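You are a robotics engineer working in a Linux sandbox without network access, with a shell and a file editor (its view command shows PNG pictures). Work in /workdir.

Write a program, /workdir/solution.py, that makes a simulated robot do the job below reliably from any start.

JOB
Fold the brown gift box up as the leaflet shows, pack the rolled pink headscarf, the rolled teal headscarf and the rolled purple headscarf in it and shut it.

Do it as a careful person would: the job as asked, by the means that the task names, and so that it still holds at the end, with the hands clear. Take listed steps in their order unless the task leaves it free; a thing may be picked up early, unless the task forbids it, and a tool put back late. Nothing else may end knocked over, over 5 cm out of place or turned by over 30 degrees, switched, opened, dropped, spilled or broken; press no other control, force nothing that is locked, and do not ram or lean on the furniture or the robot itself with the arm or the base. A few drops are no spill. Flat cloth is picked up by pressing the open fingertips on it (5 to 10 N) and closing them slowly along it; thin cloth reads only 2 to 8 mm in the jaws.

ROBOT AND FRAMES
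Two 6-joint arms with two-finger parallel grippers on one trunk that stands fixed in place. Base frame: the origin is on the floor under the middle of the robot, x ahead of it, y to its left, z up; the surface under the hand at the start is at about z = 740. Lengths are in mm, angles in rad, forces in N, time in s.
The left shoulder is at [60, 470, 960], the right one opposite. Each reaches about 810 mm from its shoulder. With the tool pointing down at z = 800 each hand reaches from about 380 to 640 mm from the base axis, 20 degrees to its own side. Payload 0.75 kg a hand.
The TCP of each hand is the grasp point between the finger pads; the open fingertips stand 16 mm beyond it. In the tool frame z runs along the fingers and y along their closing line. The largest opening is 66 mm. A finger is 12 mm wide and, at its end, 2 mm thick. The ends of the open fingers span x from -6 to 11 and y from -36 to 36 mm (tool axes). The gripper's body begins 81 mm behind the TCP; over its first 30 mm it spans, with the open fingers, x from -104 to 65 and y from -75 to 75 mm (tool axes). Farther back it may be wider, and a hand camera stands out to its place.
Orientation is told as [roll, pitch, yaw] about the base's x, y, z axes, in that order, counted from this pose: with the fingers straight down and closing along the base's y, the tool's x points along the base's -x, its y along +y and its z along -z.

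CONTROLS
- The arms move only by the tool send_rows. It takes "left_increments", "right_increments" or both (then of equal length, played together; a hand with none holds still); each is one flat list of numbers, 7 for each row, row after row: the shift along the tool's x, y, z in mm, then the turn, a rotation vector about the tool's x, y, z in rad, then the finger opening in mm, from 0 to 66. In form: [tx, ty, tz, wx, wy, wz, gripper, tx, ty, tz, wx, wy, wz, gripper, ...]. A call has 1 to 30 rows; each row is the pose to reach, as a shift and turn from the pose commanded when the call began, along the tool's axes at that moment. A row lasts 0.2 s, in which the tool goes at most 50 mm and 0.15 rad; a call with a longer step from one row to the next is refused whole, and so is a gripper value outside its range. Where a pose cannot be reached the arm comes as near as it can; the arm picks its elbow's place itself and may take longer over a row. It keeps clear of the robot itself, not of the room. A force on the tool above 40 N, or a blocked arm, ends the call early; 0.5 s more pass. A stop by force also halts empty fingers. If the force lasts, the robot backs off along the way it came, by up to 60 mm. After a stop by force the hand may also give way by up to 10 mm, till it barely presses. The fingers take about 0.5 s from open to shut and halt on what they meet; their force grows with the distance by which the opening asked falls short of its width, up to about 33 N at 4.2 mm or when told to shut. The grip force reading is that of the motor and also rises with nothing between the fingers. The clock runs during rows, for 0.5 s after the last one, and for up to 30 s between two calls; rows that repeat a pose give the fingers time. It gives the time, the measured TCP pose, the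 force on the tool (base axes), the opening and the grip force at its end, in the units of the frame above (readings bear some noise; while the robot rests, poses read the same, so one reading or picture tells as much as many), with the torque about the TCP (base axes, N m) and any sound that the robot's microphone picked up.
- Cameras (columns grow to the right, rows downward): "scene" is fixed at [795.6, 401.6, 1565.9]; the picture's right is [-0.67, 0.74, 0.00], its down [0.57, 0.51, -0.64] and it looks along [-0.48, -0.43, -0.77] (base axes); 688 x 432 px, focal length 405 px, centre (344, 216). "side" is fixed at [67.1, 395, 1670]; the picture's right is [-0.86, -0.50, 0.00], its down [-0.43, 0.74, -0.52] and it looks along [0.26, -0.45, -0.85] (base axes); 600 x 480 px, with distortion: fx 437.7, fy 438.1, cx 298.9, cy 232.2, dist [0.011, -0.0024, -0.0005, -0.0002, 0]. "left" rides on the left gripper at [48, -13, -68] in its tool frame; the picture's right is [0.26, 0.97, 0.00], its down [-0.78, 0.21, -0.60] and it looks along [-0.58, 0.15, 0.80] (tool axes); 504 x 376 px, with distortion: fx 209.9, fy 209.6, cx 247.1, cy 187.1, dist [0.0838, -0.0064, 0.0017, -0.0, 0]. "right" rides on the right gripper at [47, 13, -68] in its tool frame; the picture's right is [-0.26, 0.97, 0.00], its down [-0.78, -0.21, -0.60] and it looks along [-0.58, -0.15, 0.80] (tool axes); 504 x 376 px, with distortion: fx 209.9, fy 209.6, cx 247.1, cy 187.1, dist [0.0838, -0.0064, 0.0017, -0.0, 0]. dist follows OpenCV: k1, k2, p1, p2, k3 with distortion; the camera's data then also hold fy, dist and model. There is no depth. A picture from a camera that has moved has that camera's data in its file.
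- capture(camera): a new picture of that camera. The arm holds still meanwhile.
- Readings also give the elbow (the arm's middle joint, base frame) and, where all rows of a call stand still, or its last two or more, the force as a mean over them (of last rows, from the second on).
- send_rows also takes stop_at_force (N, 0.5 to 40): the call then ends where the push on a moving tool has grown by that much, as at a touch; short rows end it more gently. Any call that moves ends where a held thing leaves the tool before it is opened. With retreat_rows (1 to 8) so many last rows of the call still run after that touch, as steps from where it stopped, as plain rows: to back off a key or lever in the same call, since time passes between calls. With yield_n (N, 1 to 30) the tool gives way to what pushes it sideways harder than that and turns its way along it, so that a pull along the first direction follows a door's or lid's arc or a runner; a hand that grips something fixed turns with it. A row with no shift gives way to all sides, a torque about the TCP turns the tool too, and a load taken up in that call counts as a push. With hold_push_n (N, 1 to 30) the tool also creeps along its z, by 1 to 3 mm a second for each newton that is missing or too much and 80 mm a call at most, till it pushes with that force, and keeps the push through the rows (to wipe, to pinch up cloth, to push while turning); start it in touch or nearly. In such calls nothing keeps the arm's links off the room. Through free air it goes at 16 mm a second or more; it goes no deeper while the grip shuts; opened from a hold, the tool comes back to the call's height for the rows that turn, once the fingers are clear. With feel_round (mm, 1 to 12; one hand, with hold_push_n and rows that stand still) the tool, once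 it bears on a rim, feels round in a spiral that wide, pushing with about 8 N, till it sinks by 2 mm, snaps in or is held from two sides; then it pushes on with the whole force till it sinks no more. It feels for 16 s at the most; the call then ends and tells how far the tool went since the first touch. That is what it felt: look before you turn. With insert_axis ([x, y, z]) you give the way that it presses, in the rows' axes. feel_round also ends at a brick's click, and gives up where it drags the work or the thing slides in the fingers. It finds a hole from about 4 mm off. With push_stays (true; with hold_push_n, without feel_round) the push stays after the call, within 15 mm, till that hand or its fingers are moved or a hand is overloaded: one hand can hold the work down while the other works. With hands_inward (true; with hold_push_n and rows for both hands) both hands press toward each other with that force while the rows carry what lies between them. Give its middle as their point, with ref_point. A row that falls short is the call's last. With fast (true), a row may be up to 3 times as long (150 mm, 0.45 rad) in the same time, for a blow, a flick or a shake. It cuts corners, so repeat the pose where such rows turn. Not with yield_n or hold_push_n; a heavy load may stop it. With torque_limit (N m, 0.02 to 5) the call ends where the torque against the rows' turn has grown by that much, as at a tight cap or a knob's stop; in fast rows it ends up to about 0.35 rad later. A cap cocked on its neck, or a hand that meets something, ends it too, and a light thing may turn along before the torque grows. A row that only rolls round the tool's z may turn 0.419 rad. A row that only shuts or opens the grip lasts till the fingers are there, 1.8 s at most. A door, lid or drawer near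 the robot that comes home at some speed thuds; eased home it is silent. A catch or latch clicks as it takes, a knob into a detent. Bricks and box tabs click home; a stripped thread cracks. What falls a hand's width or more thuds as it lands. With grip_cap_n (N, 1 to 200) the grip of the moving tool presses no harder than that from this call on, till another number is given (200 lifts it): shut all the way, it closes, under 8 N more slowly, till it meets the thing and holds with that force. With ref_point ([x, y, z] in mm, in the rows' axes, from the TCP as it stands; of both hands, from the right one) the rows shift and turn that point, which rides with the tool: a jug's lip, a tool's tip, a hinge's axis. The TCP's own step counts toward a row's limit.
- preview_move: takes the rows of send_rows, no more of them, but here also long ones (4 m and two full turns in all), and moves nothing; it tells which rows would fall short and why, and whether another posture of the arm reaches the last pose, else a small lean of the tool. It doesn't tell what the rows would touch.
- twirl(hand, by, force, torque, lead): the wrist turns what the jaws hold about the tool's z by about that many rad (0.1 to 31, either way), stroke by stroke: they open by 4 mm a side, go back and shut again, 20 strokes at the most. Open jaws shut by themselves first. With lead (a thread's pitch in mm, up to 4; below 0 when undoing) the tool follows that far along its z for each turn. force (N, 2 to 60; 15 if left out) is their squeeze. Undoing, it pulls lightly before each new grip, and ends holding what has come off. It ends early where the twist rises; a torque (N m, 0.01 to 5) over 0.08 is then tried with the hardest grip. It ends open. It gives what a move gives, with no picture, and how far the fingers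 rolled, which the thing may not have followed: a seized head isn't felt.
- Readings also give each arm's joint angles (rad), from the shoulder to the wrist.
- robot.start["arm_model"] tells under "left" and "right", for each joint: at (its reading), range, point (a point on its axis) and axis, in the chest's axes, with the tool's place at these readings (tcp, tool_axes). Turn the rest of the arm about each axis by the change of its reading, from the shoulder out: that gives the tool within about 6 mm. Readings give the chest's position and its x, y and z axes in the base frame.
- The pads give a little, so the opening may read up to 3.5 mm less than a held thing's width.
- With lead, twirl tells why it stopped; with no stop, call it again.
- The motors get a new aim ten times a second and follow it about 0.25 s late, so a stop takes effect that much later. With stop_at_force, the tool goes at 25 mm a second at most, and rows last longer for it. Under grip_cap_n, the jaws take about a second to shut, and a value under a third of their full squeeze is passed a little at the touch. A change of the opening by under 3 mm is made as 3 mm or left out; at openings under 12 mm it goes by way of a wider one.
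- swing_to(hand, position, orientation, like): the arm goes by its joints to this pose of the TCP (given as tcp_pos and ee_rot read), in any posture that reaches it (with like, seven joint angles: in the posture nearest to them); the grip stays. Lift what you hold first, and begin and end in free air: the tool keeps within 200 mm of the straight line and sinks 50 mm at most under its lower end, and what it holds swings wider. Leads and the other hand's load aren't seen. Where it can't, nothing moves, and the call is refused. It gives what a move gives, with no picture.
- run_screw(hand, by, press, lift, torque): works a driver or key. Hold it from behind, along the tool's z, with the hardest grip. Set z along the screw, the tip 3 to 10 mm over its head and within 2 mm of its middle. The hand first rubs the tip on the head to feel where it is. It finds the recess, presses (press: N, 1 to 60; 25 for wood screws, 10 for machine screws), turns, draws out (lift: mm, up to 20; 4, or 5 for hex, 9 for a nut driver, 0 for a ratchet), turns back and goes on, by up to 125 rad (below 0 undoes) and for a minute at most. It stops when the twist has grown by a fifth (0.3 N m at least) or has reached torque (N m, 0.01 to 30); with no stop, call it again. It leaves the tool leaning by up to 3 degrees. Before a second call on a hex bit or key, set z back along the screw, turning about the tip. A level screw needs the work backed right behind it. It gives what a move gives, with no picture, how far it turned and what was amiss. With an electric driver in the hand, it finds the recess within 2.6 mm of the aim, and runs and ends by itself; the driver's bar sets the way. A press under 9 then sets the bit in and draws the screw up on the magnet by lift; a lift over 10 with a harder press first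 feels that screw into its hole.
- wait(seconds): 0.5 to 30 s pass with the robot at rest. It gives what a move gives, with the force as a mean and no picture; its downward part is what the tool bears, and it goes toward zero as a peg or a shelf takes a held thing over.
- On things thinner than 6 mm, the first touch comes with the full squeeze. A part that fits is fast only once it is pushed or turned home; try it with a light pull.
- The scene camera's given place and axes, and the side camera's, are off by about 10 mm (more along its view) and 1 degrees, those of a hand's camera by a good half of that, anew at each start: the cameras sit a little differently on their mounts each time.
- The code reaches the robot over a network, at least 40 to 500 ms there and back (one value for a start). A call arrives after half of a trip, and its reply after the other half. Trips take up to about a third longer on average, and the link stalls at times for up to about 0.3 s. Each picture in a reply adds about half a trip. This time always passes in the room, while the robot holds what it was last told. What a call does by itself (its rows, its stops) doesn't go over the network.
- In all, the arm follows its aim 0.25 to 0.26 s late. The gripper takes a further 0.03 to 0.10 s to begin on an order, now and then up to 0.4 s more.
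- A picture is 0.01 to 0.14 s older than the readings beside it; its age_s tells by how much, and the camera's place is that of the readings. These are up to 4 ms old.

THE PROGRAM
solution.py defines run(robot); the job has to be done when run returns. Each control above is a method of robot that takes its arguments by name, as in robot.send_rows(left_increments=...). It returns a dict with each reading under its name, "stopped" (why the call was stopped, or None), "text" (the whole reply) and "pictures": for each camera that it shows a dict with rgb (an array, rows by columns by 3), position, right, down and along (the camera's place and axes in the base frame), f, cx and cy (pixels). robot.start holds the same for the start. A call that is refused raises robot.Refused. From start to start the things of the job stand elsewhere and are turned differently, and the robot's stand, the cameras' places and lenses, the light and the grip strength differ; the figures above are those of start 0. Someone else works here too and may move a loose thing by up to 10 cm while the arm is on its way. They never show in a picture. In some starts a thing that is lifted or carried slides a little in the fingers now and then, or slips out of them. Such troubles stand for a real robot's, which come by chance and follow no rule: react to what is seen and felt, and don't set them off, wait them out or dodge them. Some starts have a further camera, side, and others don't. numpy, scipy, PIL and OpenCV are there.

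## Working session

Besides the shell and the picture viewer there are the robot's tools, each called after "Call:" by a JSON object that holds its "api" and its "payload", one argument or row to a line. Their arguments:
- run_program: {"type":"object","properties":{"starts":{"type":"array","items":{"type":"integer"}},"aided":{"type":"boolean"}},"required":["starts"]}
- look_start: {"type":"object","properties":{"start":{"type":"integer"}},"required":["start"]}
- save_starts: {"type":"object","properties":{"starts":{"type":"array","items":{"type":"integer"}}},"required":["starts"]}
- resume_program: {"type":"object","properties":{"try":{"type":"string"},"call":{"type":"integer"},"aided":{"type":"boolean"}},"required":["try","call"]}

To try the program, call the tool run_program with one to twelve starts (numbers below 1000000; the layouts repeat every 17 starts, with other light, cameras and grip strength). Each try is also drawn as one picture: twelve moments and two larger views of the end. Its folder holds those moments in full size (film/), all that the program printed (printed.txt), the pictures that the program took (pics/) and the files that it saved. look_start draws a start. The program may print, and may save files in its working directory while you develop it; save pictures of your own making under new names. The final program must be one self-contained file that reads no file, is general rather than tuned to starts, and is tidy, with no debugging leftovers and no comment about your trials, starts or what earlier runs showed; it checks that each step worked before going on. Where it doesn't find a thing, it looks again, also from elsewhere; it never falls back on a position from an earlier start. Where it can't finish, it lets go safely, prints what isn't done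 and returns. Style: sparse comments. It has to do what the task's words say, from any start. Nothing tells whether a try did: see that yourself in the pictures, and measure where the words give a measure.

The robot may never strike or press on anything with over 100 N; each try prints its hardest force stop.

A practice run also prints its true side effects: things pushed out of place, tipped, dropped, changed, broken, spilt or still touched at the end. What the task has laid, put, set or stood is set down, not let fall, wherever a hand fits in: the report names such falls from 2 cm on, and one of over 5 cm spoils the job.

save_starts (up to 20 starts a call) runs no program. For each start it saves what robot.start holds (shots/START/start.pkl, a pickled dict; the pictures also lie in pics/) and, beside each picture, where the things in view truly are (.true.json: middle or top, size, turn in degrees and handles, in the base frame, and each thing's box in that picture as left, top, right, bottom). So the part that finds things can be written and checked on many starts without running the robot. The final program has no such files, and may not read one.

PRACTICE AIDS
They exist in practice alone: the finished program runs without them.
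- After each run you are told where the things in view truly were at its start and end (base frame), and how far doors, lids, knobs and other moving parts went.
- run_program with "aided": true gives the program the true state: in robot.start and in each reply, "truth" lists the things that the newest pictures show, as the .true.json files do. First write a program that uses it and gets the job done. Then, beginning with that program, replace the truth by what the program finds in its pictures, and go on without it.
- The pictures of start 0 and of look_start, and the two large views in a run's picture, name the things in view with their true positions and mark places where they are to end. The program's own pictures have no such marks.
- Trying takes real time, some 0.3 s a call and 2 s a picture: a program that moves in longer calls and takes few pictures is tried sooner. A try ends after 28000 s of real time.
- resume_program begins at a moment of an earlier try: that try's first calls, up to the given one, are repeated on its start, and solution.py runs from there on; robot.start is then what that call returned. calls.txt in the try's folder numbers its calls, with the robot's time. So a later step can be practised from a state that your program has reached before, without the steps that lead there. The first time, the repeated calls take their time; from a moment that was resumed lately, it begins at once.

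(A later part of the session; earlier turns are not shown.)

```bash
cd /workdir; cat src/20_rig.py src/50_moves.py
```

```text
class Rig:
    """Plays joint paths on the robot, leading each joint by its friction."""

    def __init__(self, robot):
        self.robot = robot
        self.left, self.right = self.hands = [Hand(n, robot.start) for n in ("left", "right")]
        self.clicks = 0

    def other(self, hand):
        return self.right if hand is self.left else self.left

    def note(self, reply):
        for hand in self.hands:
            hand.read(reply)
        self.clicks += sum(line.count("click") for line in reply["text"].split("\n") if line.startswith("heard"))
        return reply

    @staticmethod
    def lead(hand, path, push):
        aims, here, way = [], hand.q, hand.way
        forces = np.broadcast_to(0 if push is None else push, (len(path), 3))
        for i, (q, _) in enumerate(path):
            step = q - here
            moving = (np.abs(step) > 0.0015) & (hand.holding is None)
            way = np.where(moving, np.sign(step), way if i or hand.holding is not None else 0)
            here = np.where(moving, q, here)
            a = q - hand.sag + BAND * way + hand.load
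            if push is not None:
                a = a + hand.give(q, forces[i])
            aims.append(a)
        hand.way = way
        return aims

    def play(self, paths, push=None, **options):
        """paths: {hand: [(joints, opening), ...]}; push: {hand: force that its tips put on the world}."""
        push = push or {}
        count = max(map(len, paths.values()))
        paths = {h: list(p) + [p[-1]] * (count - len(p)) for h, p in paths.items()}
        before = {h: h.q.copy() for h in paths}
        aims = {h: self.lead(h, p, push.get(h)) for h, p in paths.items()}
        self.stream({h: list(zip(aims[h], [grip for _, grip in paths[h]])) for h in paths}, options)
        for h, path in paths.items():
            h.goal = path[-1][0]
            if h not in push and not h.load.any():
                moved = (np.abs(h.q - before[h]) > 0.004) & (h.way != 0)
                h.learn(np.where(moved, 0.4, 0) * np.clip(h.q - h.goal, -0.015, 0.015))
            if h.holding is not None:
                h.holding = h.holding + 0.5 * max(np.linalg.norm(h.force) - 27, 0) * UP

    def stream(self, aims, options, first=44):
        """Sends aims as rows of legal length, and goes on where a call ended because a grip lost touch."""
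        rows = {h: [(h.aimed, h.grip)] for h in aims}
        for i, targets in enumerate(zip(*aims.values())):
            parts = 0
            while not parts or max(h.stride(line, 44 if i else first) for h, line in lines.items()) > 1:
                parts += 1
                lines = {h: np.linspace(rows[h][-1][0], q, parts + 1) for h, (q, _) in zip(aims, targets)}
            for h, (_, grip) in zip(aims, targets):
                rows[h] += [(q, grip) for q in lines[h][1:]]
        for i in range(1, len(rows[h]), 30):
            args = {}
            for h in rows:
                p0, R0 = h.nominal(h.aimed)
                flat = []
                for a, grip in rows[h][i:i + 30]:
                    p, R = h.nominal(a)
                    flat += [*(R0.T @ (p - p0)), *turn_of(R0.T @ R), np.clip(grip, 0, 66)]
                args[h.name + "_increments"] = [float(x) for x in flat]
                h.aimed, h.grip = a, grip
            try:
                reply = self.note(self.robot.send_rows(**args, **options))
            except self.robot.Refused as refusal:
                self.realign()
                raise Failed(refusal) from None
            if not reply["stopped"] and "out of reach" not in reply["text"]:
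                continue
            self.trouble(reply)
            lost = re.search(r"stopped in row (\d+).*left the tool", reply["text"])
            if lost and not any(h.laden and h.width < 25 for h in self.hands):
                rest = {h: path[i + int(lost[1]) - 1:] for h, path in rows.items()}
                count = len(rest[h])
                for h in self.hands:
                    rest.setdefault(h, [(h.aimed, h.grip)] * count)
                    h.aimed = h.q.copy()
                return self.stream(rest, options, first=9)
            self.realign()
            raise Failed(reply["stopped"] or "a pose was out of reach")

    def realign(self):
        """After a call that was cut short, tells each arm to stay where it is."""
        for hand in self.hands:
            hand.aimed, hand.goal, hand.load = hand.q.copy(), hand.q.copy(), np.zeros(6)
            p, R = hand.nominal(hand.q)
            angles = Rotation.from_matrix(R * (-1, 1, -1)).as_euler("xyz")
            try:
                self.note(self.robot.swing_to(hand=hand.name, position=p.tolist(), orientation=angles.tolist()))
            except self.robot.Refused:
                pass

    def trouble(self, reply):
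        pass

    def settle(self, *hands, within=1.2, tries=4):
        for _ in range(tries):
            off = [h for h in hands if self.miss(h) > within]
            if not off:
                return
            for h in off:
                stuck = np.abs(h.q - h.goal) > 0.002
                h.learn(np.where(stuck, 0.5, 0) * np.clip(h.q - h.goal, -0.01, 0.01))
            self.play({h: [(h.goal, h.grip)] for h in off})

    @staticmethod
    def miss(hand):
        (p, R), (g, G) = hand.pose(), hand.pose(hand.goal)
        return max(np.linalg.norm(p + R @ (0, y, TIP_Z) - g - G @ (0, y, TIP_Z)) for y in (-30, 30))


# ---------------------------------------------------------------- moving about

BRACE = vec(0.55, 0.55, 0)


def worth(room):
    return min(room, 9 + 0.25 * room)


def card_room(gap):
    return min(12 + gap, 3 + 2 * gap)


class Move:
    def __init__(self, hand, poses, width, cost, how=None):
        self.hand, self.poses, self.width, self.cost, self.how = hand, poses, width, cost, how
        self.path, self.shapes, self.room, self.aim = [], [], 0.0, None

    def lean_on(self, force, index):
        """The posture that the arm is told while it pushes; the robot keeps that clear of the other arm's, too."""
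        q = self.path[index]
        self.aim = Shape(self.hand, q + self.hand.give(q, force), self.shapes[index].width)
        return self


class Mover(Rig):
    """Moves the hands round what is on the table."""

    def __init__(self, robot):
        super().__init__(robot)
        self.box, self.leaflet, self.scarves, self.setbacks = None, None, {}, 0

    def things(self):
        clouds = [s.points() for s in self.scarves.values() if s] + ([self.box.points()] if self.box else [])
        return np.vstack(clouds + [np.zeros((1, 3))])

    def shape(self, hand):
        return Shape(hand, hand.goal, hand.grip)

    def joints(self, hand, poses, slack=10):
        path = []
        for pose in poses:
            q = hand.solve(*pose, slack)
            if q is None or path and np.abs(q - path[-1]).max() > 1.2:
                return None
            path.append(q)
        return path

    def follow(self, hand, poses, grip=None, push=None, slack=10, **options):
        """While this hand pushes, a hand that holds the box down leans the other way."""
        path, other = self.joints(hand, poses, slack), self.other(hand)
        if path is None:
            raise Failed(f"the {hand.name} hand can't reach")
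        paths = {hand: list(zip(path, np.broadcast_to(hand.grip if grip is None else grip, len(path))))}
        pushes = {} if push is None else {hand: np.array(push)}
        if pushes and other.holding is not None:
            paths[other], pushes[other] = [(other.goal, other.grip)], other.holding - pushes[hand] * BRACE
        self.play(paths, pushes, **options)

    def slide(self, hand, pose, grip=None, step=25, **options):
        self.follow(hand, between(hand.pose(hand.goal), pose, step), grip, **options)

    def route(self, hand, q, width):
        """The clearest of some ways to a posture: straight there, or up, across and down."""
        things, other = self.things(), self.shape(self.other(hand))
        ends = hand.pose(hand.goal), hand.pose(q)

        def gap(q):
            s = Shape(hand, q, width)
            return min(room_gap(s, self.leaflet), s.gap(things), s.gap_to_arm(other), s.fingers[:, 2].min() - TABLE)

        def way_up(pose, q, height, back):
            top = pose[0] - back * pose[1][:, 2] * (1, 1, 0) + UP * max(height - pose[0][2], 0), pose[1]
            path = [q]
            for step in between(pose, top, 25):
                if (nxt := hand.solve(*step)) is None or np.abs(nxt - path[-1]).max() > 0.5:
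                    break
                path.append(nxt)
            return path

        best = None
        first, last = gap(hand.goal), gap(q)
        for height, back, home in [(0, 0, False)] + [(TABLE + h, b, home) for home in (False, True)
                                                     for h in (70, 120, 190, 270) for b in (0, h)]:
            up, down = way_up(ends[0], hand.goal, height, back), way_up(ends[1], q, height, back)
            stops = [up[-1]] + [self.home(hand)] * home + [down[-1]]
            path = up[1:] + [x for a, b in zip(stops, stops[1:]) for x in joint_line(a, b)] + down[-2::-1]
            places = np.array([hand.pose(x)[0] for x in path])
            need = np.minimum(20, np.minimum(first + 0.1 * np.linalg.norm(places - ends[0][0], axis=1),
                                             last + 0.1 * np.linalg.norm(places - ends[1][0], axis=1)) - 2)
            gaps = np.array([gap(x) for x in path])
            if best is None or (gaps - need).min() > best[0]:
                best = (gaps - need).min(), path, places, gaps
            if best[0] >= 0:
                break
        # The arm cuts corners by about half a step, so steps are short where room is scarce.
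        spare, path, places, gaps = best
        steps = np.linalg.norm(np.diff(np.vstack([ends[0][0], places]), axis=0), axis=1)
        parts = np.ceil(steps / np.maximum(10, 1.2 * np.minimum(gaps, np.r_[first, gaps[:-1]])) + 1e-6).astype(int)
        return spare, [x for a, b, n in zip([hand.goal] + path, path, parts) for x in np.linspace(a, b, n + 1)[1:]]

    def go(self, hand, pose, grip=None):
        q, grip = hand.solve(*pose, 10), hand.grip if grip is None else grip
        if q is None:
            raise Failed(f"the {hand.name} hand can't reach")
        spare, path = self.route(hand, q, max(grip, hand.grip))
        other = self.other(hand)
        if spare < 0 and other.holding is None and np.abs(other.goal - self.home(other)).max() > 0.1:
            self.play({other: [(x, other.grip) for x in self.route(other, self.home(other), other.grip)[1]]})
            spare, path = self.route(hand, q, max(grip, hand.grip))
        if spare < -15:
            raise Failed(f"no free way for the {hand.name} hand")
        start = hand.pose(hand.goal)[0]
        early = [np.linalg.norm(hand.pose(x)[0] - start) < 50 and i < len(path) - 4 for i, x in enumerate(path)]
        self.play({hand: [(x, min(grip, hand.grip) if near else grip) for x, near in zip(path, early)]})

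    @staticmethod
    def home_pose(hand):
        return vec(290, 370 * hand.side, 990), aim(-UP, (-1, 0, 0))

    def home(self, hand):
        return hand.solve(*self.home_pose(hand))

    def park(self, *hands):
        for hand in hands:
            self.go(hand, self.home_pose(hand))

    def rate(self, options, avoid, card=card_room, until=99, shy=0):
        """The moves that the arms can make, best first, and somewhat shuffled after setbacks.

        The points to avoid count for the first `until` poses of each. A pressing hand is aimed beyond
        its place, so it keeps `shy` millimetres more from the robot's stand.
        """
        rated, chance = [], np.random.default_rng(self.setbacks)
        for move in options:
            move.cost += chance.uniform(-2, 3) * (self.setbacks > 1)
            path = move.path = self.joints(move.hand, move.poses, 0)
            if path is None:
                continue
            move.room = min([ease(q) + 8 for q in path] + [22])
            for q, width in zip(path, np.broadcast_to(move.width, len(path))):
                move.shapes.append(shape := Shape(move.hand, q, width))
                gap = shape.gap(avoid) if len(move.shapes) <= until else 48
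                move.room = min(move.room, room_gap(shape, self.leaflet, shy), card(gap))
                if move.room <= -3:
                    break
            else:
                rated.append(move)
        return sorted(rated, key=lambda m: m.cost - worth(m.room))

    @staticmethod
    def pair(works, holds):
        """The best move of one hand together with a hold by the other."""
        best = -99, None, None
        hope = lambda pair: worth(min(m.room for m in pair)) - sum(m.cost for m in pair)
        pairs = sorted((p for p in product(works, holds) if p[0].hand is not p[1].hand), key=hope, reverse=True)
        for work, hold in pairs[:6000]:
            room, cost = min(work.room, hold.room), work.cost + hold.cost
            if worth(room) - cost <= best[0]:
                break
            if work.aim and hold.aim:
                room = min(room, work.aim.gap_to_arm(hold.aim))
            for shape in work.shapes[::-1]:
                if room > -3 and worth(room) - cost > best[0]:
                    room = min(room, shape.gap_to_arm(hold.shapes[-1]) - 3)
            if room > -3 and worth(room) - cost > best[0]:
                best = worth(room) - cost, work, hold
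        if not best[1]:
            raise Failed("no room for both hands")
        return best

    def holds(self, spots, avoid, hands=None, later=(), width=36, height=CARD, leans=(20, 33, 43)):
        """Ways to press both tips on flat card, now and as the box lies later."""
        options, box = [], self.box
        for hand, (cost, spot), lean, way, flip in product(hands or self.hands, spots, leans, (-60, -30, 0, 30), (1, -1)):
            back = rot_z(hand.side * rad(90 - way))[:, 0]
            R = aim(-UP * np.cos(rad(lean)) - back * np.sin(rad(lean)), back * flip)
            poses = [touch_pose(b.at(*spot, height), rot_z(b.yaw - box.yaw) @ R) for b in (box, *later)]
            options.append(Move(hand, [raised(poses[0], 25)] + poses, width, cost + lean / 12 + abs(way) / 40, (spot, R)))
        return self.rate(options, avoid, until=2, shy=11)

    def make_room(self, move):
        other = self.other(move.hand)
        if other.holding is None and min(s.gap_to_arm(self.shape(other)) for s in move.shapes) < 30:
            self.park(other)

    def hold(self, move, force):
        hand = move.hand
        self.make_room(move)
        self.go(hand, move.poses[0], move.width)
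        self.confirm(hand)
        self.slide(hand, raised(move.poses[1], 1), step=8)
        hand.holding = self.press(hand, -UP * force)
        hand.anchor = hand.tip()
        return hand.holding

    def leaflet_gap(self, points):
        return self.leaflet.gap(points).min() if self.leaflet else 99.0

    def track(self, target):
        """Places of the box on its way to a target, kept back from the leaflet."""
        start, end = (vec(b.x, b.y, b.yaw) for b in (self.box, target))
        count = int(np.abs((end - start) * (1, 1, 250)).max() / 6) + 3
        places = start + np.clip(np.arange(-15, count + 16) / count, 0, 1)[:, None] * (end - start)
        need = min(6, *(self.leaflet_gap(b.points()) for b in (self.box, target))) - 0.5
        for place in places:
            while self.leaflet_gap(Box(*place, target.angles).points()) < need:
                place[0] -= 3
        order = np.arange(len(places))
        places[:, 0] = (places[:, 0] + 9 * np.abs(order - order[:, None])).min(1)
        keep = np.r_[True, np.abs(np.diff(places, axis=0)).max(1) > 1e-6]
        return [Box(*place, target.angles) for place in places[keep]]

    def drag(self, track, avoid):
        """Slides the box over the table under both hands."""
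        box, later = self.box, track[len(track) // 3::len(track) // 3 + 1] + track[-1:]
        flat = lambda *names: all(abs(box.angles[n]) < 4 for n in names)
        fore = [25, -10, -40] + [-98] * flat("front") + [-150] * flat("front", "top")
        hind = [165, 200, 232] + [272] * flat("flap")
        right, left = (self.holds([(abs(x) / 20 + abs(y - ys[-1]) / 12, (x, y)) for x in (-35, 0, 35) for y in ys], avoid, [hand], later,
                                  leans=(8, 22, 38)) for hand, ys in ((self.right, fore), (self.left, hind)))
        _, *moves = self.pair(right, left)
        paths = {}
        for m in moves:
            spot, R = m.how
            path = self.joints(m.hand, [touch_pose(b.at(*spot, CARD), rot_z(b.yaw - box.yaw) @ R) for b in track])
            if path is None:
                raise Failed("the box can't be dragged there")
            paths[m.hand] = [(q, m.width) for q in path]
        down = {m.hand: self.hold(m, 16) for m in moves}
        for hand in paths:
            hand.holding = None
        pull, done, count = dict.fromkeys(paths, 7.0), 0, 0
        while done < len(track) + 24:
            count = min(count + 1, 6)
            parts = {h: path[done:done + count] or path[-1:] for h, path in paths.items()}
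            ahead = {h: (h.pose(part[-1][0])[0] - h.pose()[0]) * (1, 1, 0) for h, part in parts.items()}
            ways = {h: a / max(np.linalg.norm(a), 5) for h, a in ahead.items()}
            # A hand that slides away from its shoulder digs in.
            relief = {h: 6 * max(ways[h] @ unit((h.tip() - h.shoulder) * (1, 1, 0)), 0) for h in paths}
            self.play({h: part + part[-1:] * (len(part) < 3) for h, part in parts.items()},
                      {h: down[h] + relief[h] * UP + pull[h] * ways[h] for h in paths})
            lags = {h: h.pose(h.goal)[0] - h.pose()[0] for h in paths}
            for h, lag in lags.items():
                pull[h] += np.clip(0.2 * lag @ ways[h], -2, 2)
                down[h] = down[h] + 0.4 * (h.force[2] - 16) * UP
            done += count
            if done >= len(track) and max(np.linalg.norm(lag[:2]) for lag in lags.values()) < 4:
                break
        self.debug(f"dragged to {vec(track[-1].x, track[-1].y, track[-1].yaw * 57.3)} lag {np.array(list(lags.values()))[:, :2].ravel()}")
        self.box = track[-1]
        for m in moves:
            self.unload(m.hand)
        for m in moves:
            self.lift(m.hand)

    def drive(self, hand, poses, grip=None, chunk=1, limit=30):
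        """Follows poses on the box against a spring: what the arm trails by is added to its aim as it goes."""
        other, grips = self.other(hand), np.broadcast_to(hand.grip if grip is None else grip, len(poses))
        for end in [*range(chunk, len(poses), chunk), len(poses)]:
            part = slice((end - 1) // chunk * chunk, end)
            for _ in range(3 if chunk == 1 or end == len(poses) else 1):
                path = self.joints(hand, [(p + other.drift(), R) for p, R in poses[part]])
                if path is None:
                    return False
                paths, push = {hand: list(zip(path, grips[part]))}, {}
                if other.holding is not None:
                    paths[other], push[other] = [(other.goal, other.grip)], other.holding + hand.force * BRACE
                self.play(paths, push)
                if np.linalg.norm(hand.force) > limit:
                    return False
                miss, part = self.miss(hand), slice(end - 1, end)
                hand.load = hand.load + 0.7 * (hand.goal - hand.q) * np.clip(miss - 1.5, 0, 12) / (miss + 1e-6)
                if miss < 4:
                    break
        return True

    def unload(self, hand):
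        hand.goal, hand.load, hand.holding = hand.q.copy(), np.zeros(6), None

    def press(self, hand, force):
        """Leans the tips on what they touch; returns the push that the joints are told."""
        push = force * 0.8
        for _ in range(3):
            self.play({hand: [(hand.goal, hand.grip)] * 2}, {hand: push})
            lack = force + hand.force
            if np.linalg.norm(lack) < 0.2 * np.linalg.norm(force) + 1:
                break
            push = push + 0.7 * lack
        return push

    def lift(self, hand, by=25, grip=None):
        self.unload(hand)
        self.play({hand: [(hand.goal, hand.grip)]}, {hand: np.zeros(3)})
        p, R = hand.pose()
        self.follow(hand, between((p, R), (p + by * UP, R), 10), grip, slack=40)

    def withdraw(self):
        """Lets go of everything and takes both hands up, whatever they touch."""
        self.realign()
        for hand in self.hands:
            hand.holding = None
        for hand in sorted(self.hands, key=lambda h: -h.pose()[0][2]):
            for way in (UP - hand.pose()[1][:, 2], UP, -hand.pose()[1][:, 2]):
                try:
                    if hand.pose()[0][2] < TABLE + 110:
                        grip = min(hand.width + 12 * (hand.squeeze > 4 and hand.width > 1.5), 66)
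                        self.play({hand: [(hand.q, grip)] * 3}, {hand: np.zeros(3)}, grip_cap_n=200)
                        hand.laden = False
                        self.slide(hand, (hand.pose()[0] + 65 * unit(way), hand.pose()[1]), step=10, slack=25)
                    break
                except Failed:
                    continue
```

```bash
cd /workdir; cat src/90_job.py; cat dev/exp_lock0.py dev/t_top.py dev/dbg.py
```

```text
# ---------------------------------------------------------------- the job

@dataclass
class Step:
    title: str
    panel: str
    plan: Callable
    act: Callable
    done: Callable
    zone: tuple
    enough: float
    wish: tuple = (396, -25)

    def area(self, box):
        """Points on the piece of table that the hands work over."""
        x0, x1, y0, y1 = self.zone
        return box.at(np.array(list(product(np.linspace(x0, x1, 9), np.linspace(y0, y1, 9), (0,)))))


class Job(Packer):
    def steps(self):
        def crease(title, name, top, least, *where, plan=self.plan_sweep, act=self.sweep):
            return Step(title, name, lambda: plan(name, top), lambda: act(name, top), lambda: self.rest(name) > least, *where)

        def ear(title, name, zone):
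            return crease(title, name, 158, 68, zone, 3, plan=self.plan_ear, act=self.ear)

        def scarf(name):
            return Step(f"packing the {name} headscarf", "base", None, lambda: self.pack(name), lambda: self.packed(name), None, 0)

        angle = lambda name: self.box.angles[name]
        return [
            crease("raising the far side", "side+", 151, 76, (-40, 185, -70, 70), 6, (370, -25)),
            crease("raising the near side", "side-", 151, 76, (-185, 40, -70, 70), 6),
            ear("folding in the far front ear", "front ear+", (-40, 125, -150, 20)),
            ear("folding in the far back ear", "back ear+", (-40, 125, -20, 150)),
            ear("folding in the near front ear", "front ear-", (-165, 40, -150, 20)),
            ear("folding in the near back ear", "back ear-", (-165, 40, -20, 150)),
            crease("creasing the wall top", "top", 108, 45, (-70, 70, -240, 0), -4),
            Step("rolling the front wall in", "front", self.plan_roll, self.roll,
                 lambda: self.locked, (-70, 70, -290, 50), 2),
            crease("folding in the far wing", "wing+", 176, 80, (-40, 172, 160, 240), 6, (385, -60)),
            crease("folding in the near wing", "wing-", 176, 80, (-175, 40, 160, 240), 6, (396, -60)),
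            crease("creasing the flap", "flap", 98, 36, (-70, 70, 150, 350), 6, (390, -60)),
            Step("raising the back wall", "lid", self.plan_back, self.raise_back, lambda: self.rest("back") > 28,
                 (-150, 130, -180, 310), 7, (380, -60)),
            *map(scarf, HUES),
            Step("shutting the lid", "lid", None, self.close, lambda: angle("back") > 80 and self.rest("back") > 174, None, 0),
        ]

    def borne(self, step, box):
        """Whether the table lies under the base, and under the fingers that are to take a panel up."""
        points = box.points(["base", step.panel])
        return self.on_table(points[points[:, 2] < TABLE + 9] - (10, 0, 0))

    def rim_free(self, name, box):
        if "side" not in name and "wing" not in name:
            return True
        crease = Crease(box, name)
        rim = np.array([crease.at(crease.width, 0, 0.6 * side * min(crease.half, 50)) for side in (-1, 1)])
        return any(p[0] > 234 and self.leaflet_gap(p[None] + 30 * crease.out) > 0 for p in rim)

    def merit(self, step, box):
        """How well a step can be done with the box in some place, if the scarves are out of the way."""
        known, self.box, self.scarves = (self.box, self.scarves), box, {}
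        try:
            return step.plan()[0] - 10 * (not self.borne(step, box))
        except Failed:
            return -20
        finally:
            self.box, self.scarves = known

    def best_place(self, step):
        places = []
        for x, y, yaw in product(range(272, 441, 6), range(-145, 176, 20), range(-24, 25, 4)):
            cost = np.linalg.norm((x - step.wish[0], 0.35 * (y - step.wish[1]), 2.5 * yaw))
            places.append((cost + 0.1 * np.hypot(x - self.box.x, y - self.box.y), x, y, rad(yaw)))
        tried = []
        for cost, *place in sorted(places):
            box = Box(*place, self.box.angles)
            if (self.rim_free(step.panel, box) and self.leaflet_gap(box.points()) > 6 and self.borne(step, box)
                    and all(np.linalg.norm((place - vec(b.x, b.y, b.yaw)) * (1, 0.35, 140)) > 7 + len(tried) / 2 for _, b in tried)):
                tried.append((self.merit(step, box) - cost / 60, box))
                if tried[-1][0] > step.enough + 1 or len(tried) > 24:
                    break
        return max(tried, key=lambda t: t[0], default=(-20, None))

    def clear(self, points):
        """Moves the scarves that lie near the points out of all the steps' way."""
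        near = cKDTree(points[:, :2])
        for name, scarf in self.scarves.items():
            if scarf and near.query(scarf.points()[:, :2])[0].min() < 22:
                later = [s.area(Box(*s.wish, 0)) for s in self.steps() if s.zone and not s.done()]
                self.set_aside(name, np.vstack([points] + later))

    def place(self, step):
        """Drags the box to where both hands have room for a step."""
        for name in HUES:
            if not self.scarves[name]:
                self.attempt("looking round", partial(self.seek, name))
        for attempt in range(3):
            merit = self.merit(step, self.box)
            if merit >= step.enough - attempt:
                break
            better, target = self.best_place(step)
            if better < merit + 0.5 + attempt:
                break
            track = self.track(target)
            self.clear(np.vstack([b.points() for b in track[::3] + track[-1:]]))
            self.drag(track, self.standing())
            self.locate("base")
        self.clear(step.area(self.box))

    def attempt(self, title, act):
        try:
            act()
            return True
        except (Failed, self.robot.Refused, ValueError, cv2.error) as trouble:
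            print(f"{title}: {trouble}")
            self.withdraw()
            return False

    def insist(self, title, act):
        if not any(self.attempt(title, act) for _ in range(3)):
            raise Failed(f"{title} failed")

    def work(self, step):
        def act():
            if step.plan:
                self.place(step)
            step.act()

        for attempt in range(8):
            self.setbacks = attempt
            self.attempt(step.title, act)
            self.insist("looking at the box", lambda: self.locate(step.panel))
            if step.done():
                return
        raise Failed(f"{step.title} failed")


def run(robot):
    job = Job(robot)
    steps = job.steps()
    try:
        job.insist("looking at the table", job.survey)
        while steps:
            job.work(steps[0])
            del steps[0]
        print("The box is folded, packed and shut.")
    except Failed as trouble:
        print(f"Stopped, as {trouble}. Not done: {', '.join(step.title for step in steps)}.")
    job.withdraw()
    for hand in job.hands:
        job.attempt("taking the hands away", lambda: job.park(hand))
import builtins
def print(*a, **k):
    with open('dbg.txt', 'a') as f: builtins.print(*a, **k, file=f)
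def run(robot):
    job = begin(robot, '062_start65/s7.pkl', Job); n = [0]
    class Done(Exception): pass
    lock = Folder.lock
    def lock2(s, hand, *how): s.how = how; s.drift0 = s.other(hand).drift(); lock(s, hand, *how)
    def dbg(s, tag, *a):
        _debug(s, tag, *a)
        if tag == 'squeezed':
            n[0] += 1; mark(s, f'q{n[0]}')
            if n[0] == 2: raise Done
    Folder.lock, Mover.debug = lock2, dbg
    try: job.work(job.steps()[7])
    except Done: pass
    builtins.print(open('dbg.txt').read())
import sys; sys.path.insert(0,'/workdir/dev')
from dry import *
d,T,_=shot(0); job=Job(Fake(d))
ang={'side+':85,'side-':85,'front ear+':82,'front ear-':82,'back ear+':80,'back ear-':80,'top':52}
for k,place in ((14,(378,-47,4)),(14,(362,31,-1)),(9,(366,26,1)),(12,(370,-25,0)),(6,(385,-25,-4)),(11,(390,-25,0)),(1,(398,-22,1))):
    l=LEAF[k]; job.leaflet=Leaflet(l[0],l[1],rad(l[2])); job.box=Box(*place[:2],rad(place[2]),ang)
    try: s,work,hold=job.plan_roll()
    except Failed as e: print(k,e); continue
    print(k,place,round(s),work.how)
    for flip in (1,-1):
      for spot,lean in ((0,0),(20,0),(-20,0),(40,0),(-40,0)):
        job.box=job.box.copy(**LOCKED)
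        pinch=job.rate([Move(job.right,[job.lock_pose(spot,lean,flip,-8,10,-8,10)],10,0)],np.zeros((1,3)))
        if not pinch: continue
        t=time.time()
        holds=job.holds([(0,(x,-66)) for x in (-80,-60,-40,40,60,80)],job.standing(family('front')),[job.left],width=0,height=53,leans=(20,33,43,50))
        try: s,a,b=job.pair(pinch,holds); print('   ',flip,spot,round(s,1),'room',round(min(b.room,a.shapes[0].gap_to_arm(b.shapes[-1])),1),b.how[0],b.how[1][:,2]*10,round(time.time()-t,1))
        except Failed as e: print('   ',flip,spot,e,len(holds))


import pickle
np.set_printoptions(precision=1, suppress=True, linewidth=170)
NAMES = {'left side': 'side-', 'right side': 'side+', 'left front ear': 'front ear-', 'right front ear': 'front ear+', 'left back ear': 'back ear-',
         'right back ear': 'back ear+', 'front wall': 'front', 'wall top': 'top', 'inner wall': 'inner', 'back wall': 'back', 'lid': 'lid', 'lid flap': 'flap',
         'left lid wing': 'wing-', 'right lid wing': 'wing+', '': 'base'}
def true_things(r):
    return {NAMES.get(t['name'].replace('brown gift box', '').strip(), t['name']): t for t in r.get('truth', [])}
def truth(rig, cams=('scene',), tag='', only=None):
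    T = {}
    for c in cams:
        T |= true_things(rig.robot.capture(camera=c))
    b = T.get('base', {})
    print('  T', tag, b.get('centre'), b.get('yaw'), b.get('tilt'), {k: t['now'] for k, t in T.items() if abs(t.get('now', 0)) > .4 and (not only or k in only)})
    return T
def _trouble(self, reply):
    print('  TROUBLE', self.robot.n, [l[:150] for l in reply['text'].split('\n') if not l.startswith(('left_', 'right_', 'time', 'chest', 'truth')) and 'joints allow' not in l])
Rig.trouble = _trouble
def jmove(rig, h, q, g=None, **kw):
    n = int(np.ceil(max(abs(q - h.goal).max() / .1, 2)))
    return rig.play({h: [(h.goal + (q - h.goal) * (k + 1) / n, h.grip if g is None else g) for k in range(n)]}, **kw)
def lpath(h, p, R, g=None, v=30):
    p0, R0 = h.pose(h.goal); r = turn_of(R0.T @ R)
    n = int(np.ceil(max(np.linalg.norm(p - p0) / v, np.linalg.norm(r) / (v / 300), 1)))
    P = [(h.solve(p0 + (p - p0) * (k + 1) / n, R0 @ turn(r * (k + 1) / n)), h.grip if g is None else g) for k in range(n)]
    assert all(q is not None for q, _ in P), 'unreachable'
    return P
def truth_box(job, T):
    ang = job.box.angles | getattr(job, 'true', {}) | {k: t['now'] for k, t in T.items() if 'now' in t}
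    def err(x):
        b = Box(*x, ang); e = []
        if 'base' in T: e += [b.x - T['base']['centre'][0], b.y - T['base']['centre'][1], np.degrees(b.yaw) - T['base']['yaw']]
        for k in T:
            if k in ('side+', 'side-', 'front', 'back'): e += list(b.at(*PANELS[k][1], 0)[:2] - T[k]['pivot'][:2])
        return e + [(x[0] - job.box.x) * 1e-3, (x[1] - job.box.y) * 1e-3, x[2] - job.box.yaw]
    return Box(*(least_squares(err, [job.box.x, job.box.y, job.box.yaw]).x + job.gauge), ang)
def dev_located(job, name, views, got, share):
    n = job.robot.n; prior = job.box; s = ''
    if job.T:
        box = truth_box(job, job.T); job.true = box.angles
        s = f' err {vec(got.x - box.x, got.y - box.y, 57.3 * (got.yaw - box.yaw))} ' + str({k: (round(got.angles[k]), round(a)) for k, a in box.angles.items() if abs(a - got.angles[k]) > 5} or '')
        job.__dict__.setdefault('last', {}).update(box.angles)
    else: box = got
    pickle.dump((name, dump_views(views), vars(prior), vars(box), job.T, {k: s and vars(s) for k, s in job.scarves.items()}), open(f'loc{n:04}.pkl', 'wb'))
    off = {k: round(a) for k, a in got.angles.items() if abs(a - job.seen.get(k, 0)) > 4 or k == name != 'base' or name == 'lid' and k in ('back', 'flap')}
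    print(f' L{n} {name} {len(views)}v {share:.2f}', vec(got.x - prior.x, got.y - prior.y, 57.3 * (got.yaw - prior.yaw)), off, s)
def dev_confirmed(job, view, box, gain):
    if gain > .02: print(f'  confirm {job.robot.n} {gain:.2f}', vec(box.x - job.box.x, box.y - job.box.y, 57.3 * (box.yaw - job.box.yaw)))
    pickle.dump((dump_views([view]), vars(job.box)), open(f'con{job.robot.n:04}.pkl', 'wb'))
_box_views = Looker.box_views
def _fresh_views(job, name): job.T = {}; return _box_views(job, name)
Looker.box_views, Looker.located, Looker.confirmed = _fresh_views, dev_located, dev_confirmed
_picture = Looker.picture
def _truth_picture(job, camera):
    hand = camera if isinstance(camera, Hand) else None
    name = hand.name if hand else camera
    r = job.robot.capture(camera=name); job.__dict__.setdefault('T', {}).update(true_things(r))
    view = View(r["pictures"][name], hand, job.greys.get(name)); view.p, view.R = job.stands.get(name, (view.p, view.R))
    return view
Looker.picture = _truth_picture
def _debug(job, tag, hand=None, crease=None, cams=None):
    s = tag
    if hand:
        p, R = hand.pose()
        if crease:
            tips = [touch_pose(p * 0, R, f, hand.width)[0] for f in (1, -1)]
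            s += ' tips ' + str(np.array(sorted([((p - t - crease.middle) @ crease.out, (p - t)[2] - TABLE) for t in tips])).ravel())
        s += f' w{hand.width:.1f}/{hand.grip:.0f} g{hand.squeeze:.0f} F{hand.force}'
        o = job.other(hand)
        if o.holding is not None: s += f' d{o.drift()[:2]} H{o.force}'
    T = {}
    for c in cams or ((hand.name,) if hand else ('scene',)): T |= true_things(job.robot.capture(camera=c))
    b = T.get('base', {}); last = job.__dict__.setdefault('last', {})
    now = {k: t['now'] for k, t in T.items() if 'now' in t and abs(t['now'] - last.get(k, 0)) > .9}; last.update(now)
    print(f'  {job.robot.n}', s, b.get('centre', [''])[:2], b.get('yaw'), b.get('tilt') or '', now)
Mover.debug = _debug
_rate = Mover.rate


class Counted:
    def __init__(s, robot, n): s.__dict__.update(r=robot, n=n, start=robot.start, Refused=robot.Refused)
    def __getattr__(s, name):
        def call(**k): s.n += 1; return getattr(s.r, name)(**k)
        return call
def _pack(o):
    if isinstance(o, dict): return {k: _pack(v) for k, v in o.items()}
    if isinstance(o, (list, tuple)): return type(o)(_pack(v) for v in o)
    if type(o).__name__ in globals() and hasattr(o, '__dict__'): return {'__class__': type(o).__name__, 'd': _pack(o.__dict__)}
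    return o
def _unpack(o):
    if isinstance(o, dict) and '__class__' in o:
        x = object.__new__(globals()[o['__class__']]); x.__dict__.update(_unpack(o['d'])); return x
    if isinstance(o, dict): return {k: _unpack(v) for k, v in o.items()}
    if isinstance(o, (list, tuple)): return type(o)(_unpack(v) for v in o)
    return o
def mark(job, name):
    job.robot.wait(seconds=.5)
    d = {k: v for k, v in job.__dict__.items() if k not in ('robot', 'left', 'right', 'views', 'T')}
    if not DRY: pickle.dump((job.robot.n, _pack(d)), open(name + '.pkl', 'wb'))
    print('MARK', name, job.robot.n)
DRY = False
def begin(robot, name=None, cls=None):
    job = (cls or Folder)(Counted(robot, 0))
    if name:
        job.robot.n, d = pickle.load(open('/workdir/runs/' + name, 'rb')); job.__dict__.update(_unpack(d)); job.left, job.right = job.hands; [h.read(robot.start) for h in job.hands if not DRY]; [setattr(h, 'squeeze', 0) for h in job.hands]
    return job

_note = Rig.note
def _lognote(self, reply):
    _note(self, reply)
    if not DRY:
        with open('log.txt', 'a') as f:
            f.write(f"{getattr(self.robot, 'n', 0)} t{reply['time']:.0f} " + ' | '.join(f"{h.name[0]} tip{h.tip()} m{self.miss(h):.1f} o{np.linalg.norm(h.nominal(h.aimed)[0] - h.nominal(h.q)[0]):.0f} F{h.force} w{h.width:.1f} g{h.squeeze:.0f} q5={h.q[4]:.2f}" for h in self.hands) + f" {reply['stopped'] or ''}\n")
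    return reply
Rig.note = _lognote

def dump_views(views): return [dict(rgb=v.rgb, focal=v.focal, centre=v.centre, dist=v.dist, p=v.p, R=v.R, grey=v.grey, hidden=np.packbits(v.hidden), hand=v.hand and v.hand.name, q=getattr(v, 'q', None), width=getattr(v, 'width', None)) for v in views]
def dev_survey(job):
    job.insist('survey', job.survey); T = true_things(job.robot.start); b = T['base']
    job.gauge = vec(job.box.x - b['centre'][0], job.box.y - b['centre'][1], job.box.yaw - rad(b['yaw']))
    o = f'gauge {job.gauge * (1, 1, 57.3)}'
    for n, c in job.scarves.items():
        t = T.get(f'rolled {n} headscarf')
        o += f' {n[:2]} ' + (str(np.r_[c.middle[:2] - job.gauge[:2] - t['centre'][:2], wrap(np.degrees(c.yaw) - t['yaw'], 180)]) if c and t else str(c))
    l = job.leaflet
    print(o, l and f'leaf {l.foot[:2]} {np.degrees(np.arctan2(l.R[1, 0], l.R[0, 0])):.0f}')
    pickle.dump((dump_views(job.views), T, vars(job.box)), open('survey.pkl', 'wb'))
_calibrate = calibrate
def calibrate(hands, views, box):
    if not DRY and not os.path.exists('cal.pkl'): pickle.dump((dump_views(views), [_pack(h) for h in hands], vars(box)), open('cal.pkl', 'wb'))
    return _calibrate(hands, views, box)
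import os
```

```bash
cd /workdir; cat src/40_box.py src/55_look.py
```

```text
# ---------------------------------------------------------------- the box

CARD = 3.0


def mirrored(half):
    return half + [(-x, y) for x, y in half[::-1]]


def box_panels():
    """name: (parent, a point on its crease, its way out from the crease, outline), all in the flat blank."""
    panels = {
        "base": (None, (0, 0), (0, 0), mirrored([(96.5, -71.5), (96.5, 71.5)])),
        "front": ("base", (0, -71.5), (0, -1), mirrored([(98, -119.5), (98, -71.5)])),
        "top": ("front", (0, -119.5), (0, -1), mirrored([(93.7, -126.3), (94, -119.5)])),
        "inner": ("top", (0, -126.3), (0, -1), mirrored([(91, -172), (93.7, -126.3)])),
        "back": ("base", (0, 71.5), (0, 1), mirrored([(96.7, 71.5), (96.7, 119.5)])),
        "lid": ("back", (0, 119.5), (0, 1), mirrored([(93, 119.5), (93, 252.7)])),
        "flap": ("lid", (0, 252.7), (0, 1), mirrored([(87, 252.7), (76, 292.5)])),
    }
    for s, tag in ((1, "+"), (-1, "-")):
        shape = lambda *corners: [(s * x, y) for x, y in corners][::s]
        panels["side" + tag] = ("base", (s * 96.5, 0), (s, 0), shape((96.5, -68), (144.5, -68), (144.5, 68), (96.5, 68)))
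        panels["front ear" + tag] = ("side" + tag, (0, -68), (0, -1),
                                     shape((100, -68), (100, -127.2), (133.3, -127.2), (142.8, -108), (142.8, -68)))
        panels["back ear" + tag] = ("side" + tag, (0, 68), (0, 1),
                                    shape((100, 68), (142.8, 68), (142.8, 104.5), (133, 124), (100, 124)))
        panels["wing" + tag] = ("lid", (s * 92, 0), (s, 0), shape((93, 126.3), (101, 128), (110, 134.3), (120, 147),
                                                                  (132, 169.5), (132, 231), (93, 245.8)))
    return panels


PANELS = box_panels()
RIM = [(0, -172), (35, -172), (37, -175), (69, -175), (71, -172), (91, -172), (94, -119.5), (98, -119.5), None,
       (100, -127.2), (133.3, -127.2), (142.8, -108), (142.8, -68), (144.5, -68), (144.5, 68), (142.8, 68),
       (142.8, 104.5), (133, 124), (100, 124), None, (93, 126.3), (101, 128), (110, 134.3), (120, 147), (132, 169.5),
       (132, 231), (93, 245.8), (93, 252.7), (87, 252.7), (76, 292.5), (0, 292.5), None,
       (35, -67), (35, -62.3), (71, -62.3), (71, -67), (35, -67)]


def rim_points(step=4):
    """Points on the flat blank's upper rim and the way out of the card at each."""
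    points, outs = [], []
    for a, b in zip(RIM, RIM[1:]):
        if a and b and (length := np.hypot(b[0] - a[0], b[1] - a[1])) > 12:
            t = (vec(*b) - a) / length
            for s in np.arange(3, length - 2.9, step):
                for side in (1, -1):
                    points.append((*((a + t * s) * (side, 1)), CARD))
                    outs.append((side * t[1], -t[0], 0))
    return np.array(points), np.array(outs)


RIM_POINTS, RIM_OUTS = rim_points()


def family(name):
    return [name] + [n for child, panel in PANELS.items() if panel[0] == name for n in family(child)]


class Box:
    def __init__(self, x, y, yaw, angles=None):
        self.x, self.y, self.yaw = x, y, yaw
        self.angles = dict.fromkeys(PANELS, 0.0) | (angles or {})

    def copy(self, **angles):
        return Box(self.x, self.y, self.yaw, self.angles | angles)

    @property
    def R(self):
        return rot_z(self.yaw)

    def at(self, *p):
        return vec(self.x, self.y, TABLE) + np.asarray(p[0] if len(p) == 1 else p, float) @ self.R.T

    def way(self, *d):
        return self.R @ vec(*d)

    def frames(self):
        """For each panel the turn and shift that take it from the flat blank into the room."""
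        frames = {"base": (self.R, self.at(0, 0, 0))}
        for name, (parent, crease, out, _) in PANELS.items():
            if parent:
                R, t = frames[parent]
                fold = turn(vec(out[1], -out[0], 0) * rad(self.angles[name]))
                pivot = vec(*crease, CARD / 2)
                frames[name] = R @ fold, t + R @ (pivot - fold @ pivot)
        return frames

    def points(self, names=PANELS):
        frames = self.frames()
        return np.vstack([PANEL_POINTS[n] @ frames[n][0].T + frames[n][1] for n in names])


def panel_points(outline, step=10):
    corners = np.array(outline, np.float32)
    axes = [np.linspace(a, b, int((b - a) / step) + 2) for a, b in zip(corners.min(0), corners.max(0))]
    grid = [(x, y) for x in axes[0] for y in axes[1] if cv2.pointPolygonTest(corners, (x, y), True) > -0.1]
    return np.array([(x, y, CARD / 2) for x, y in grid + outline])


PANEL_POINTS = {name: panel_points(panel[3]) for name, panel in PANELS.items()}


def fit_flat(view, box, reaches=(24, 16, 10, 6, 4, 3, 3)):
    """The camera's true pose, fitted to the flat blank's rim: place, axes, information and points used."""
    P, out = box.at(RIM_POINTS), RIM_OUTS @ box.R.T
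    along = np.cross(out, UP)
    p, R = view.p, view.R
    for reach in reaches:
        uv = view.project(P, p, R)
        n = unit(view.project(P + along / 2, p, R) - uv)[:, ::-1] * (1, -1)
        n *= np.sign(((view.project(P + out / 2, p, R) - uv) * n).sum(1))[:, None]
        steps = np.arange(-reach, reach + 0.1, 0.5)
        line = uv[:, None] + steps[:, None] * n[:, None]
        drop = sample(view.warm, line - 1.5 * n[:, None]) - sample(view.warm, line + 1.5 * n[:, None])
        off, height = peak(drop * view.clear(line), steps)
        ok = (height > 12) & view.clear(uv) & ((P - p) @ R[:, 2] > 20)
        J = np.stack([((view.project(P, p + e[:3], turn(e[3:]) @ R) - uv) * n).sum(1) / e.sum()
                      for e in np.diag([0.1] * 3 + [1e-4] * 3)], 1)
        weight = ok * 1.0
        for _ in range(8):
            info = (J.T * weight) @ J
            x = np.linalg.solve(info + np.diag([1e-3] * 3 + [100] * 3) * reach, (J.T * weight) @ off)
            weight = ok / (1 + ((off - J @ x) / max(reach / 8, 0.5)) ** 2)
        p, R = p + x[:3], turn(x[3:]) @ R
    return p, R, info, int((weight > 0.5).sum())


def calibrate(hands, views, box):
    """Finds both arms' reading errors and the blank's place from hand pictures of the flat blank."""
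    fits = []
    for view in views:
        p, R, info, count = fit_flat(view, box)
        if count > 50:
            spread = np.linalg.inv(info + np.diag([1e-4] * 3 + [1] * 3)) * 0.3 + np.diag([0.6 ** 2] * 3 + [0.0015 ** 2] * 3)
            fits.append((view, p, R, np.linalg.cholesky(np.linalg.inv(spread)).T))
    prior = vec(*[.012, .008, .008, .05, .035, .03, 9, 9, 1.5, .003, .003, .008, .008, .008] * 2, 50, 50, .3)
    tip, middle = vec(TIP_X, 0, TIP_Z), box.at(0, 0, 0)

    def errors(x):
        for h, v in zip(hands, (x[:14], x[14:28])):
            h.offset, h.shift, h.lean = v[:6].copy(), v[6:9].copy(), turn([v[9], v[10], 0])
            h.eye, h.eye_axes = tip + turn(v[11:]) @ (h.mount[0] - tip), turn(v[11:]) @ h.mount[1]
        B = rot_z(x[30])
        out = []
        for view, p, R, weight in fits:
            q, Q = view.hand.eye_pose(view.q)
            out.append(weight @ np.r_[B.T @ (q - middle - (x[28], x[29], 0)) + middle - p, turn_of(B.T @ Q @ R.T)])
        return np.concatenate(out + [x / prior])

    x = least_squares(errors, np.zeros(31), loss="soft_l1", f_scale=1.5, x_scale=prior).x
    misfit = np.sqrt((errors(x)[:-31].reshape(-1, 6) ** 2).mean(1))
    for view in views:
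        view.p, view.R = view.hand.eye_pose(view.q)
    return Box(box.x + x[28], box.y + x[29], box.yaw + x[30]), [f[0] for f, m in zip(fits, misfit) if m < 2.5], misfit


# ---------------------------------------------------------------- looking

def look_pose(hand, point, sight, side, distance, pitch=0.3):
    """The tool pose that shows a point just above the fingers, with the camera on the given side of them."""
    R = aim(sight, side) @ rot_y(pitch)
    return point - unit(sight) * distance - R @ hand.eye, R


def slanted(way, tilt):
    """Downward, but tilted towards a compass way."""
    return rot_z(way)[:, 0] * np.sin(tilt) - UP * np.cos(tilt)


GAUGE_POSTURES = ((60, -1.7, 0.1, 230), (0, -0.6, 0.3, 210), (40, 0.4, -0.1, 250), (-30, 1.4, 0.35, 200), (60, 2.2, 0.1, 230),
                  (60, 0.9, 0.1, 220), (80, -0.1, 0.3, 230), (60, -1.1, 0, 240), (80, 1.8, 0.3, 210))
LOCKED = {"front": 89.5, "top": 81, "inner": 98, "side+": 89.3, "side-": 89.3, "front ear+": 89.6, "front ear-": 89.6}


class Looker(Mover):
    def __init__(self, robot):
        super().__init__(robot)
        self.fixed = [name for name in robot.start["pictures"] if name not in ("left", "right")]
        self.greys, self.stands, self.table, self.seen, self.locked = {}, {}, None, {}, False
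        self.alarm = np.zeros(3), 0.0

    def on_table(self, points):
        return sample(self.table.astype(np.uint8), (points - PLAN[0, 0])[:, 1::-1] / CELL, 0).all()

    def picture(self, camera):
        hand = camera if isinstance(camera, Hand) else None
        name = hand.name if hand else camera
        view = View(self.robot.capture(camera=name)["pictures"][name], hand, self.greys.get(name))
        view.p, view.R = self.stands.get(name, (view.p, view.R))
        return view

    def look(self, hand, choices, clearance=20):
        """A picture from the first of some poses that is safe to reach, or None."""
        things, other = self.things(), self.other(hand)
        for pose in choices:
            q = hand.solve(*pose)
            if q is None or ease(q) < 3:
                continue
            shape = Shape(hand, q, 66)
            if min(room_gap(shape, self.leaflet), shape.gap(things)) < clearance:
                continue
            if shape.gap_to_arm(self.shape(other)) < clearance + 15:
                if other.holding is not None:
                    continue
                self.park(other)
            self.go(hand, pose, 66)
            self.play({hand: [(q, 66)] * 2})
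            return self.picture(hand)

    def fixed_views(self):
        return [self.picture(name) for name in self.fixed]

    def overview(self, hand):
        """Pictures of this hand's half of the table, from high up."""
        views = []
        for x, y, z, ahead, inward in ((300, 150, 1000, 0.15, 0.15), (330, 330, 1010, 0.5, 0.1), (330, 340, 1000, -0.25, 0)):
            R = aim((ahead, -inward * hand.side, -1), (-1, 0, 0))
            views.append(self.look(hand, [(vec(x, y * hand.side, z), R)]))
        return [v for v in views if v]

    def gauge_views(self, hand):
        """Pictures of the flat blank with the wrist in many postures."""
        views = []
        tries = sorted(product((0, 30, 60), (0, -30, 30, -60, 60, -100, -140), (0, 50, 100, 150)), key=np.linalg.norm)
        for y, yaw, tilt, height in GAUGE_POSTURES:
            side = rot_z(hand.side * (yaw - 1)) @ vec(-1, 0, 0)
            sight = unit(-UP + side * (tilt - 0.3) + vec(0, -0.25 * hand.side, 0))
            point = self.box.at(0, 50 + hand.side * y, 0)
            poses = (look_pose(hand, point + (dx, dy * hand.side, 0), sight, side, (height + dz) / -sight[2]) for dz, dx, dy in tries)
            if len(views) < 6 and (view := self.look(hand, poses, 40)):
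                views.append(view)
        return views

    def survey(self):
        """Finds the things on the table, and how the arms' readings are off."""
        self.park(*sorted(self.hands, key=lambda h: -h.pose()[0][1] * h.side))
        fixed, views = self.fixed_views(), []
        for hand in self.hands:
            own = self.overview(hand)
            if not hand.mount:
                fit_eye(hand, own)
            self.greys[hand.name] = np.median([v.grey.real for v in own]) + 1j * np.median([v.grey.imag for v in own])
            views += own
        self.box, self.leaflet = find_blank(views + fixed), find_leaflet(views + fixed)
        if not self.box:
            raise Failed("the blank is not in sight")
        for hand in self.hands:
            views += self.gauge_views(hand)
            self.park(hand)
        for view in views:
            line_up(view, self.box)
        for _ in range(2):
            self.box, good, misfit = calibrate(self.hands, views, self.box)
        self.debug(f"calib {misfit}")
        if min(sum(v.hand is h for v in good) for h in self.hands) < 5 or len(good) < 0.8 * len(misfit):
            raise Failed("the hand cameras don't agree on the blank")
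        fixed = self.fixed_views()
        for name, view in zip(self.fixed, fixed):
            line_up(view, self.box)
            self.stands[name] = view.p, view.R
        self.leaflet = find_leaflet(views)
        self.scarves = {name: find_scarf(views + fixed, name) for name in HUES}
        self.table = find_table(views, self.things()[:-1])
        self.views = views + fixed

    def box_views(self, name):
        """Pictures of a panel from both ends of the box, by the hands that are free."""
        point, views = 0.75 * self.box.points([name]).mean(0) + 0.25 * self.box.at(0, 0, 0), []
        free = [h for h in self.hands if h.holding is None]
        for hand, turned in zip(free * 2, (0, 0 if len(free) > 1 else 1, 1)):
            choices = []
            for tilt, distance, swing in sorted(product((35, 22, 48, 10), (270, 320, 230), (0, -25, 25)), key=lambda c: abs(c[0] - 35) + abs(c[1] - 270) / 4 + abs(c[2])):
                way = self.box.yaw + hand.side * rad((-20 if turned else -90) + swing)
                choices.append(look_pose(hand, point, slanted(way, rad(tilt)), -rot_z(way)[:, 0], distance, 0.36))
            views.append(self.look(hand, choices))
        return [v for v in views if v]

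    def known(self):
        return LOCKED if self.locked else {}

    def locate(self, name):
        """Finds the box anew; where it isn't about as expected, both hands stand off and search for it."""
        names = [] if name == "base" else family("back" if name == "lid" else name)
        names += ["front ear+", "front ear-"] * (name in ("top", "front"))
        guesses = [self.box, self.box.copy(**self.seen)]
        for attempt in range(3):
            views, known = self.box_views(name), self.known()
            if name == "front" and self.clicks > 1:
                known = {n: a for n, a in LOCKED.items() if n != "front"}
            box, share = find_box(views, guesses, names, known)
            if share < 0.55:
                box, share = find_box(views, [box], names, known)
            self.located(name, views, box, share)
            held = any(hand.holding is not None for hand in self.hands)
            if share > 0.5 - 0.05 * attempt - 0.08 * held:
                self.box, self.seen = box, box.angles
                self.locked = self.clicks > 1 and box.angles["front"] > 78
                return self.spot_scarves(views)
            if held:
                raise Failed("the box isn't as it should be")
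            self.park(*self.hands)
            sights = [Sight(v) for v in self.fixed_views() + self.overview(self.left) + self.overview(self.right)]
            self.box = max((find_place(sights, guess, 64) for guess in guesses), key=lambda b: sum(s.score(b) for s in sights))
            guesses = [self.box, self.box.copy(**self.seen)]
            if attempt:
                names, self.clicks = list(PANELS)[1:], 2 * self.locked
        raise Failed("the box is not in sight")

    def located(self, name, views, box, share):
        pass

    def spot_scarves(self, views):
        for name, known in self.scarves.items():
            seen = find_scarf(views, name)
            if seen and (not known or np.linalg.norm(seen.middle - known.middle) > 20):
                self.scarves[name] = seen

    def confirm(self, hand):
        """Makes sure, just before a hand touches the box, that it hasn't been moved."""
        if self.other(hand).holding is not None:
            return
        self.play({hand: [(hand.goal, hand.grip)]})
        sight = Sight(self.picture(hand))
        box = find_place([sight], self.box, 32)
        gain = (sight.score(box) - sight.score(self.box)) / np.abs(sight.votes).sum()
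        self.confirmed(sight.view, box, gain)
        place, (last, doubt) = self.box.at(0, 0, 0), self.alarm
        # An alarm that the search did not bear out has to be outdone.
        if gain > 0.035 + doubt * (np.linalg.norm(place - last) < 10):
            self.alarm = place, gain
            raise Failed("the box has moved")

    def confirmed(self, view, box, gain):
        pass
```

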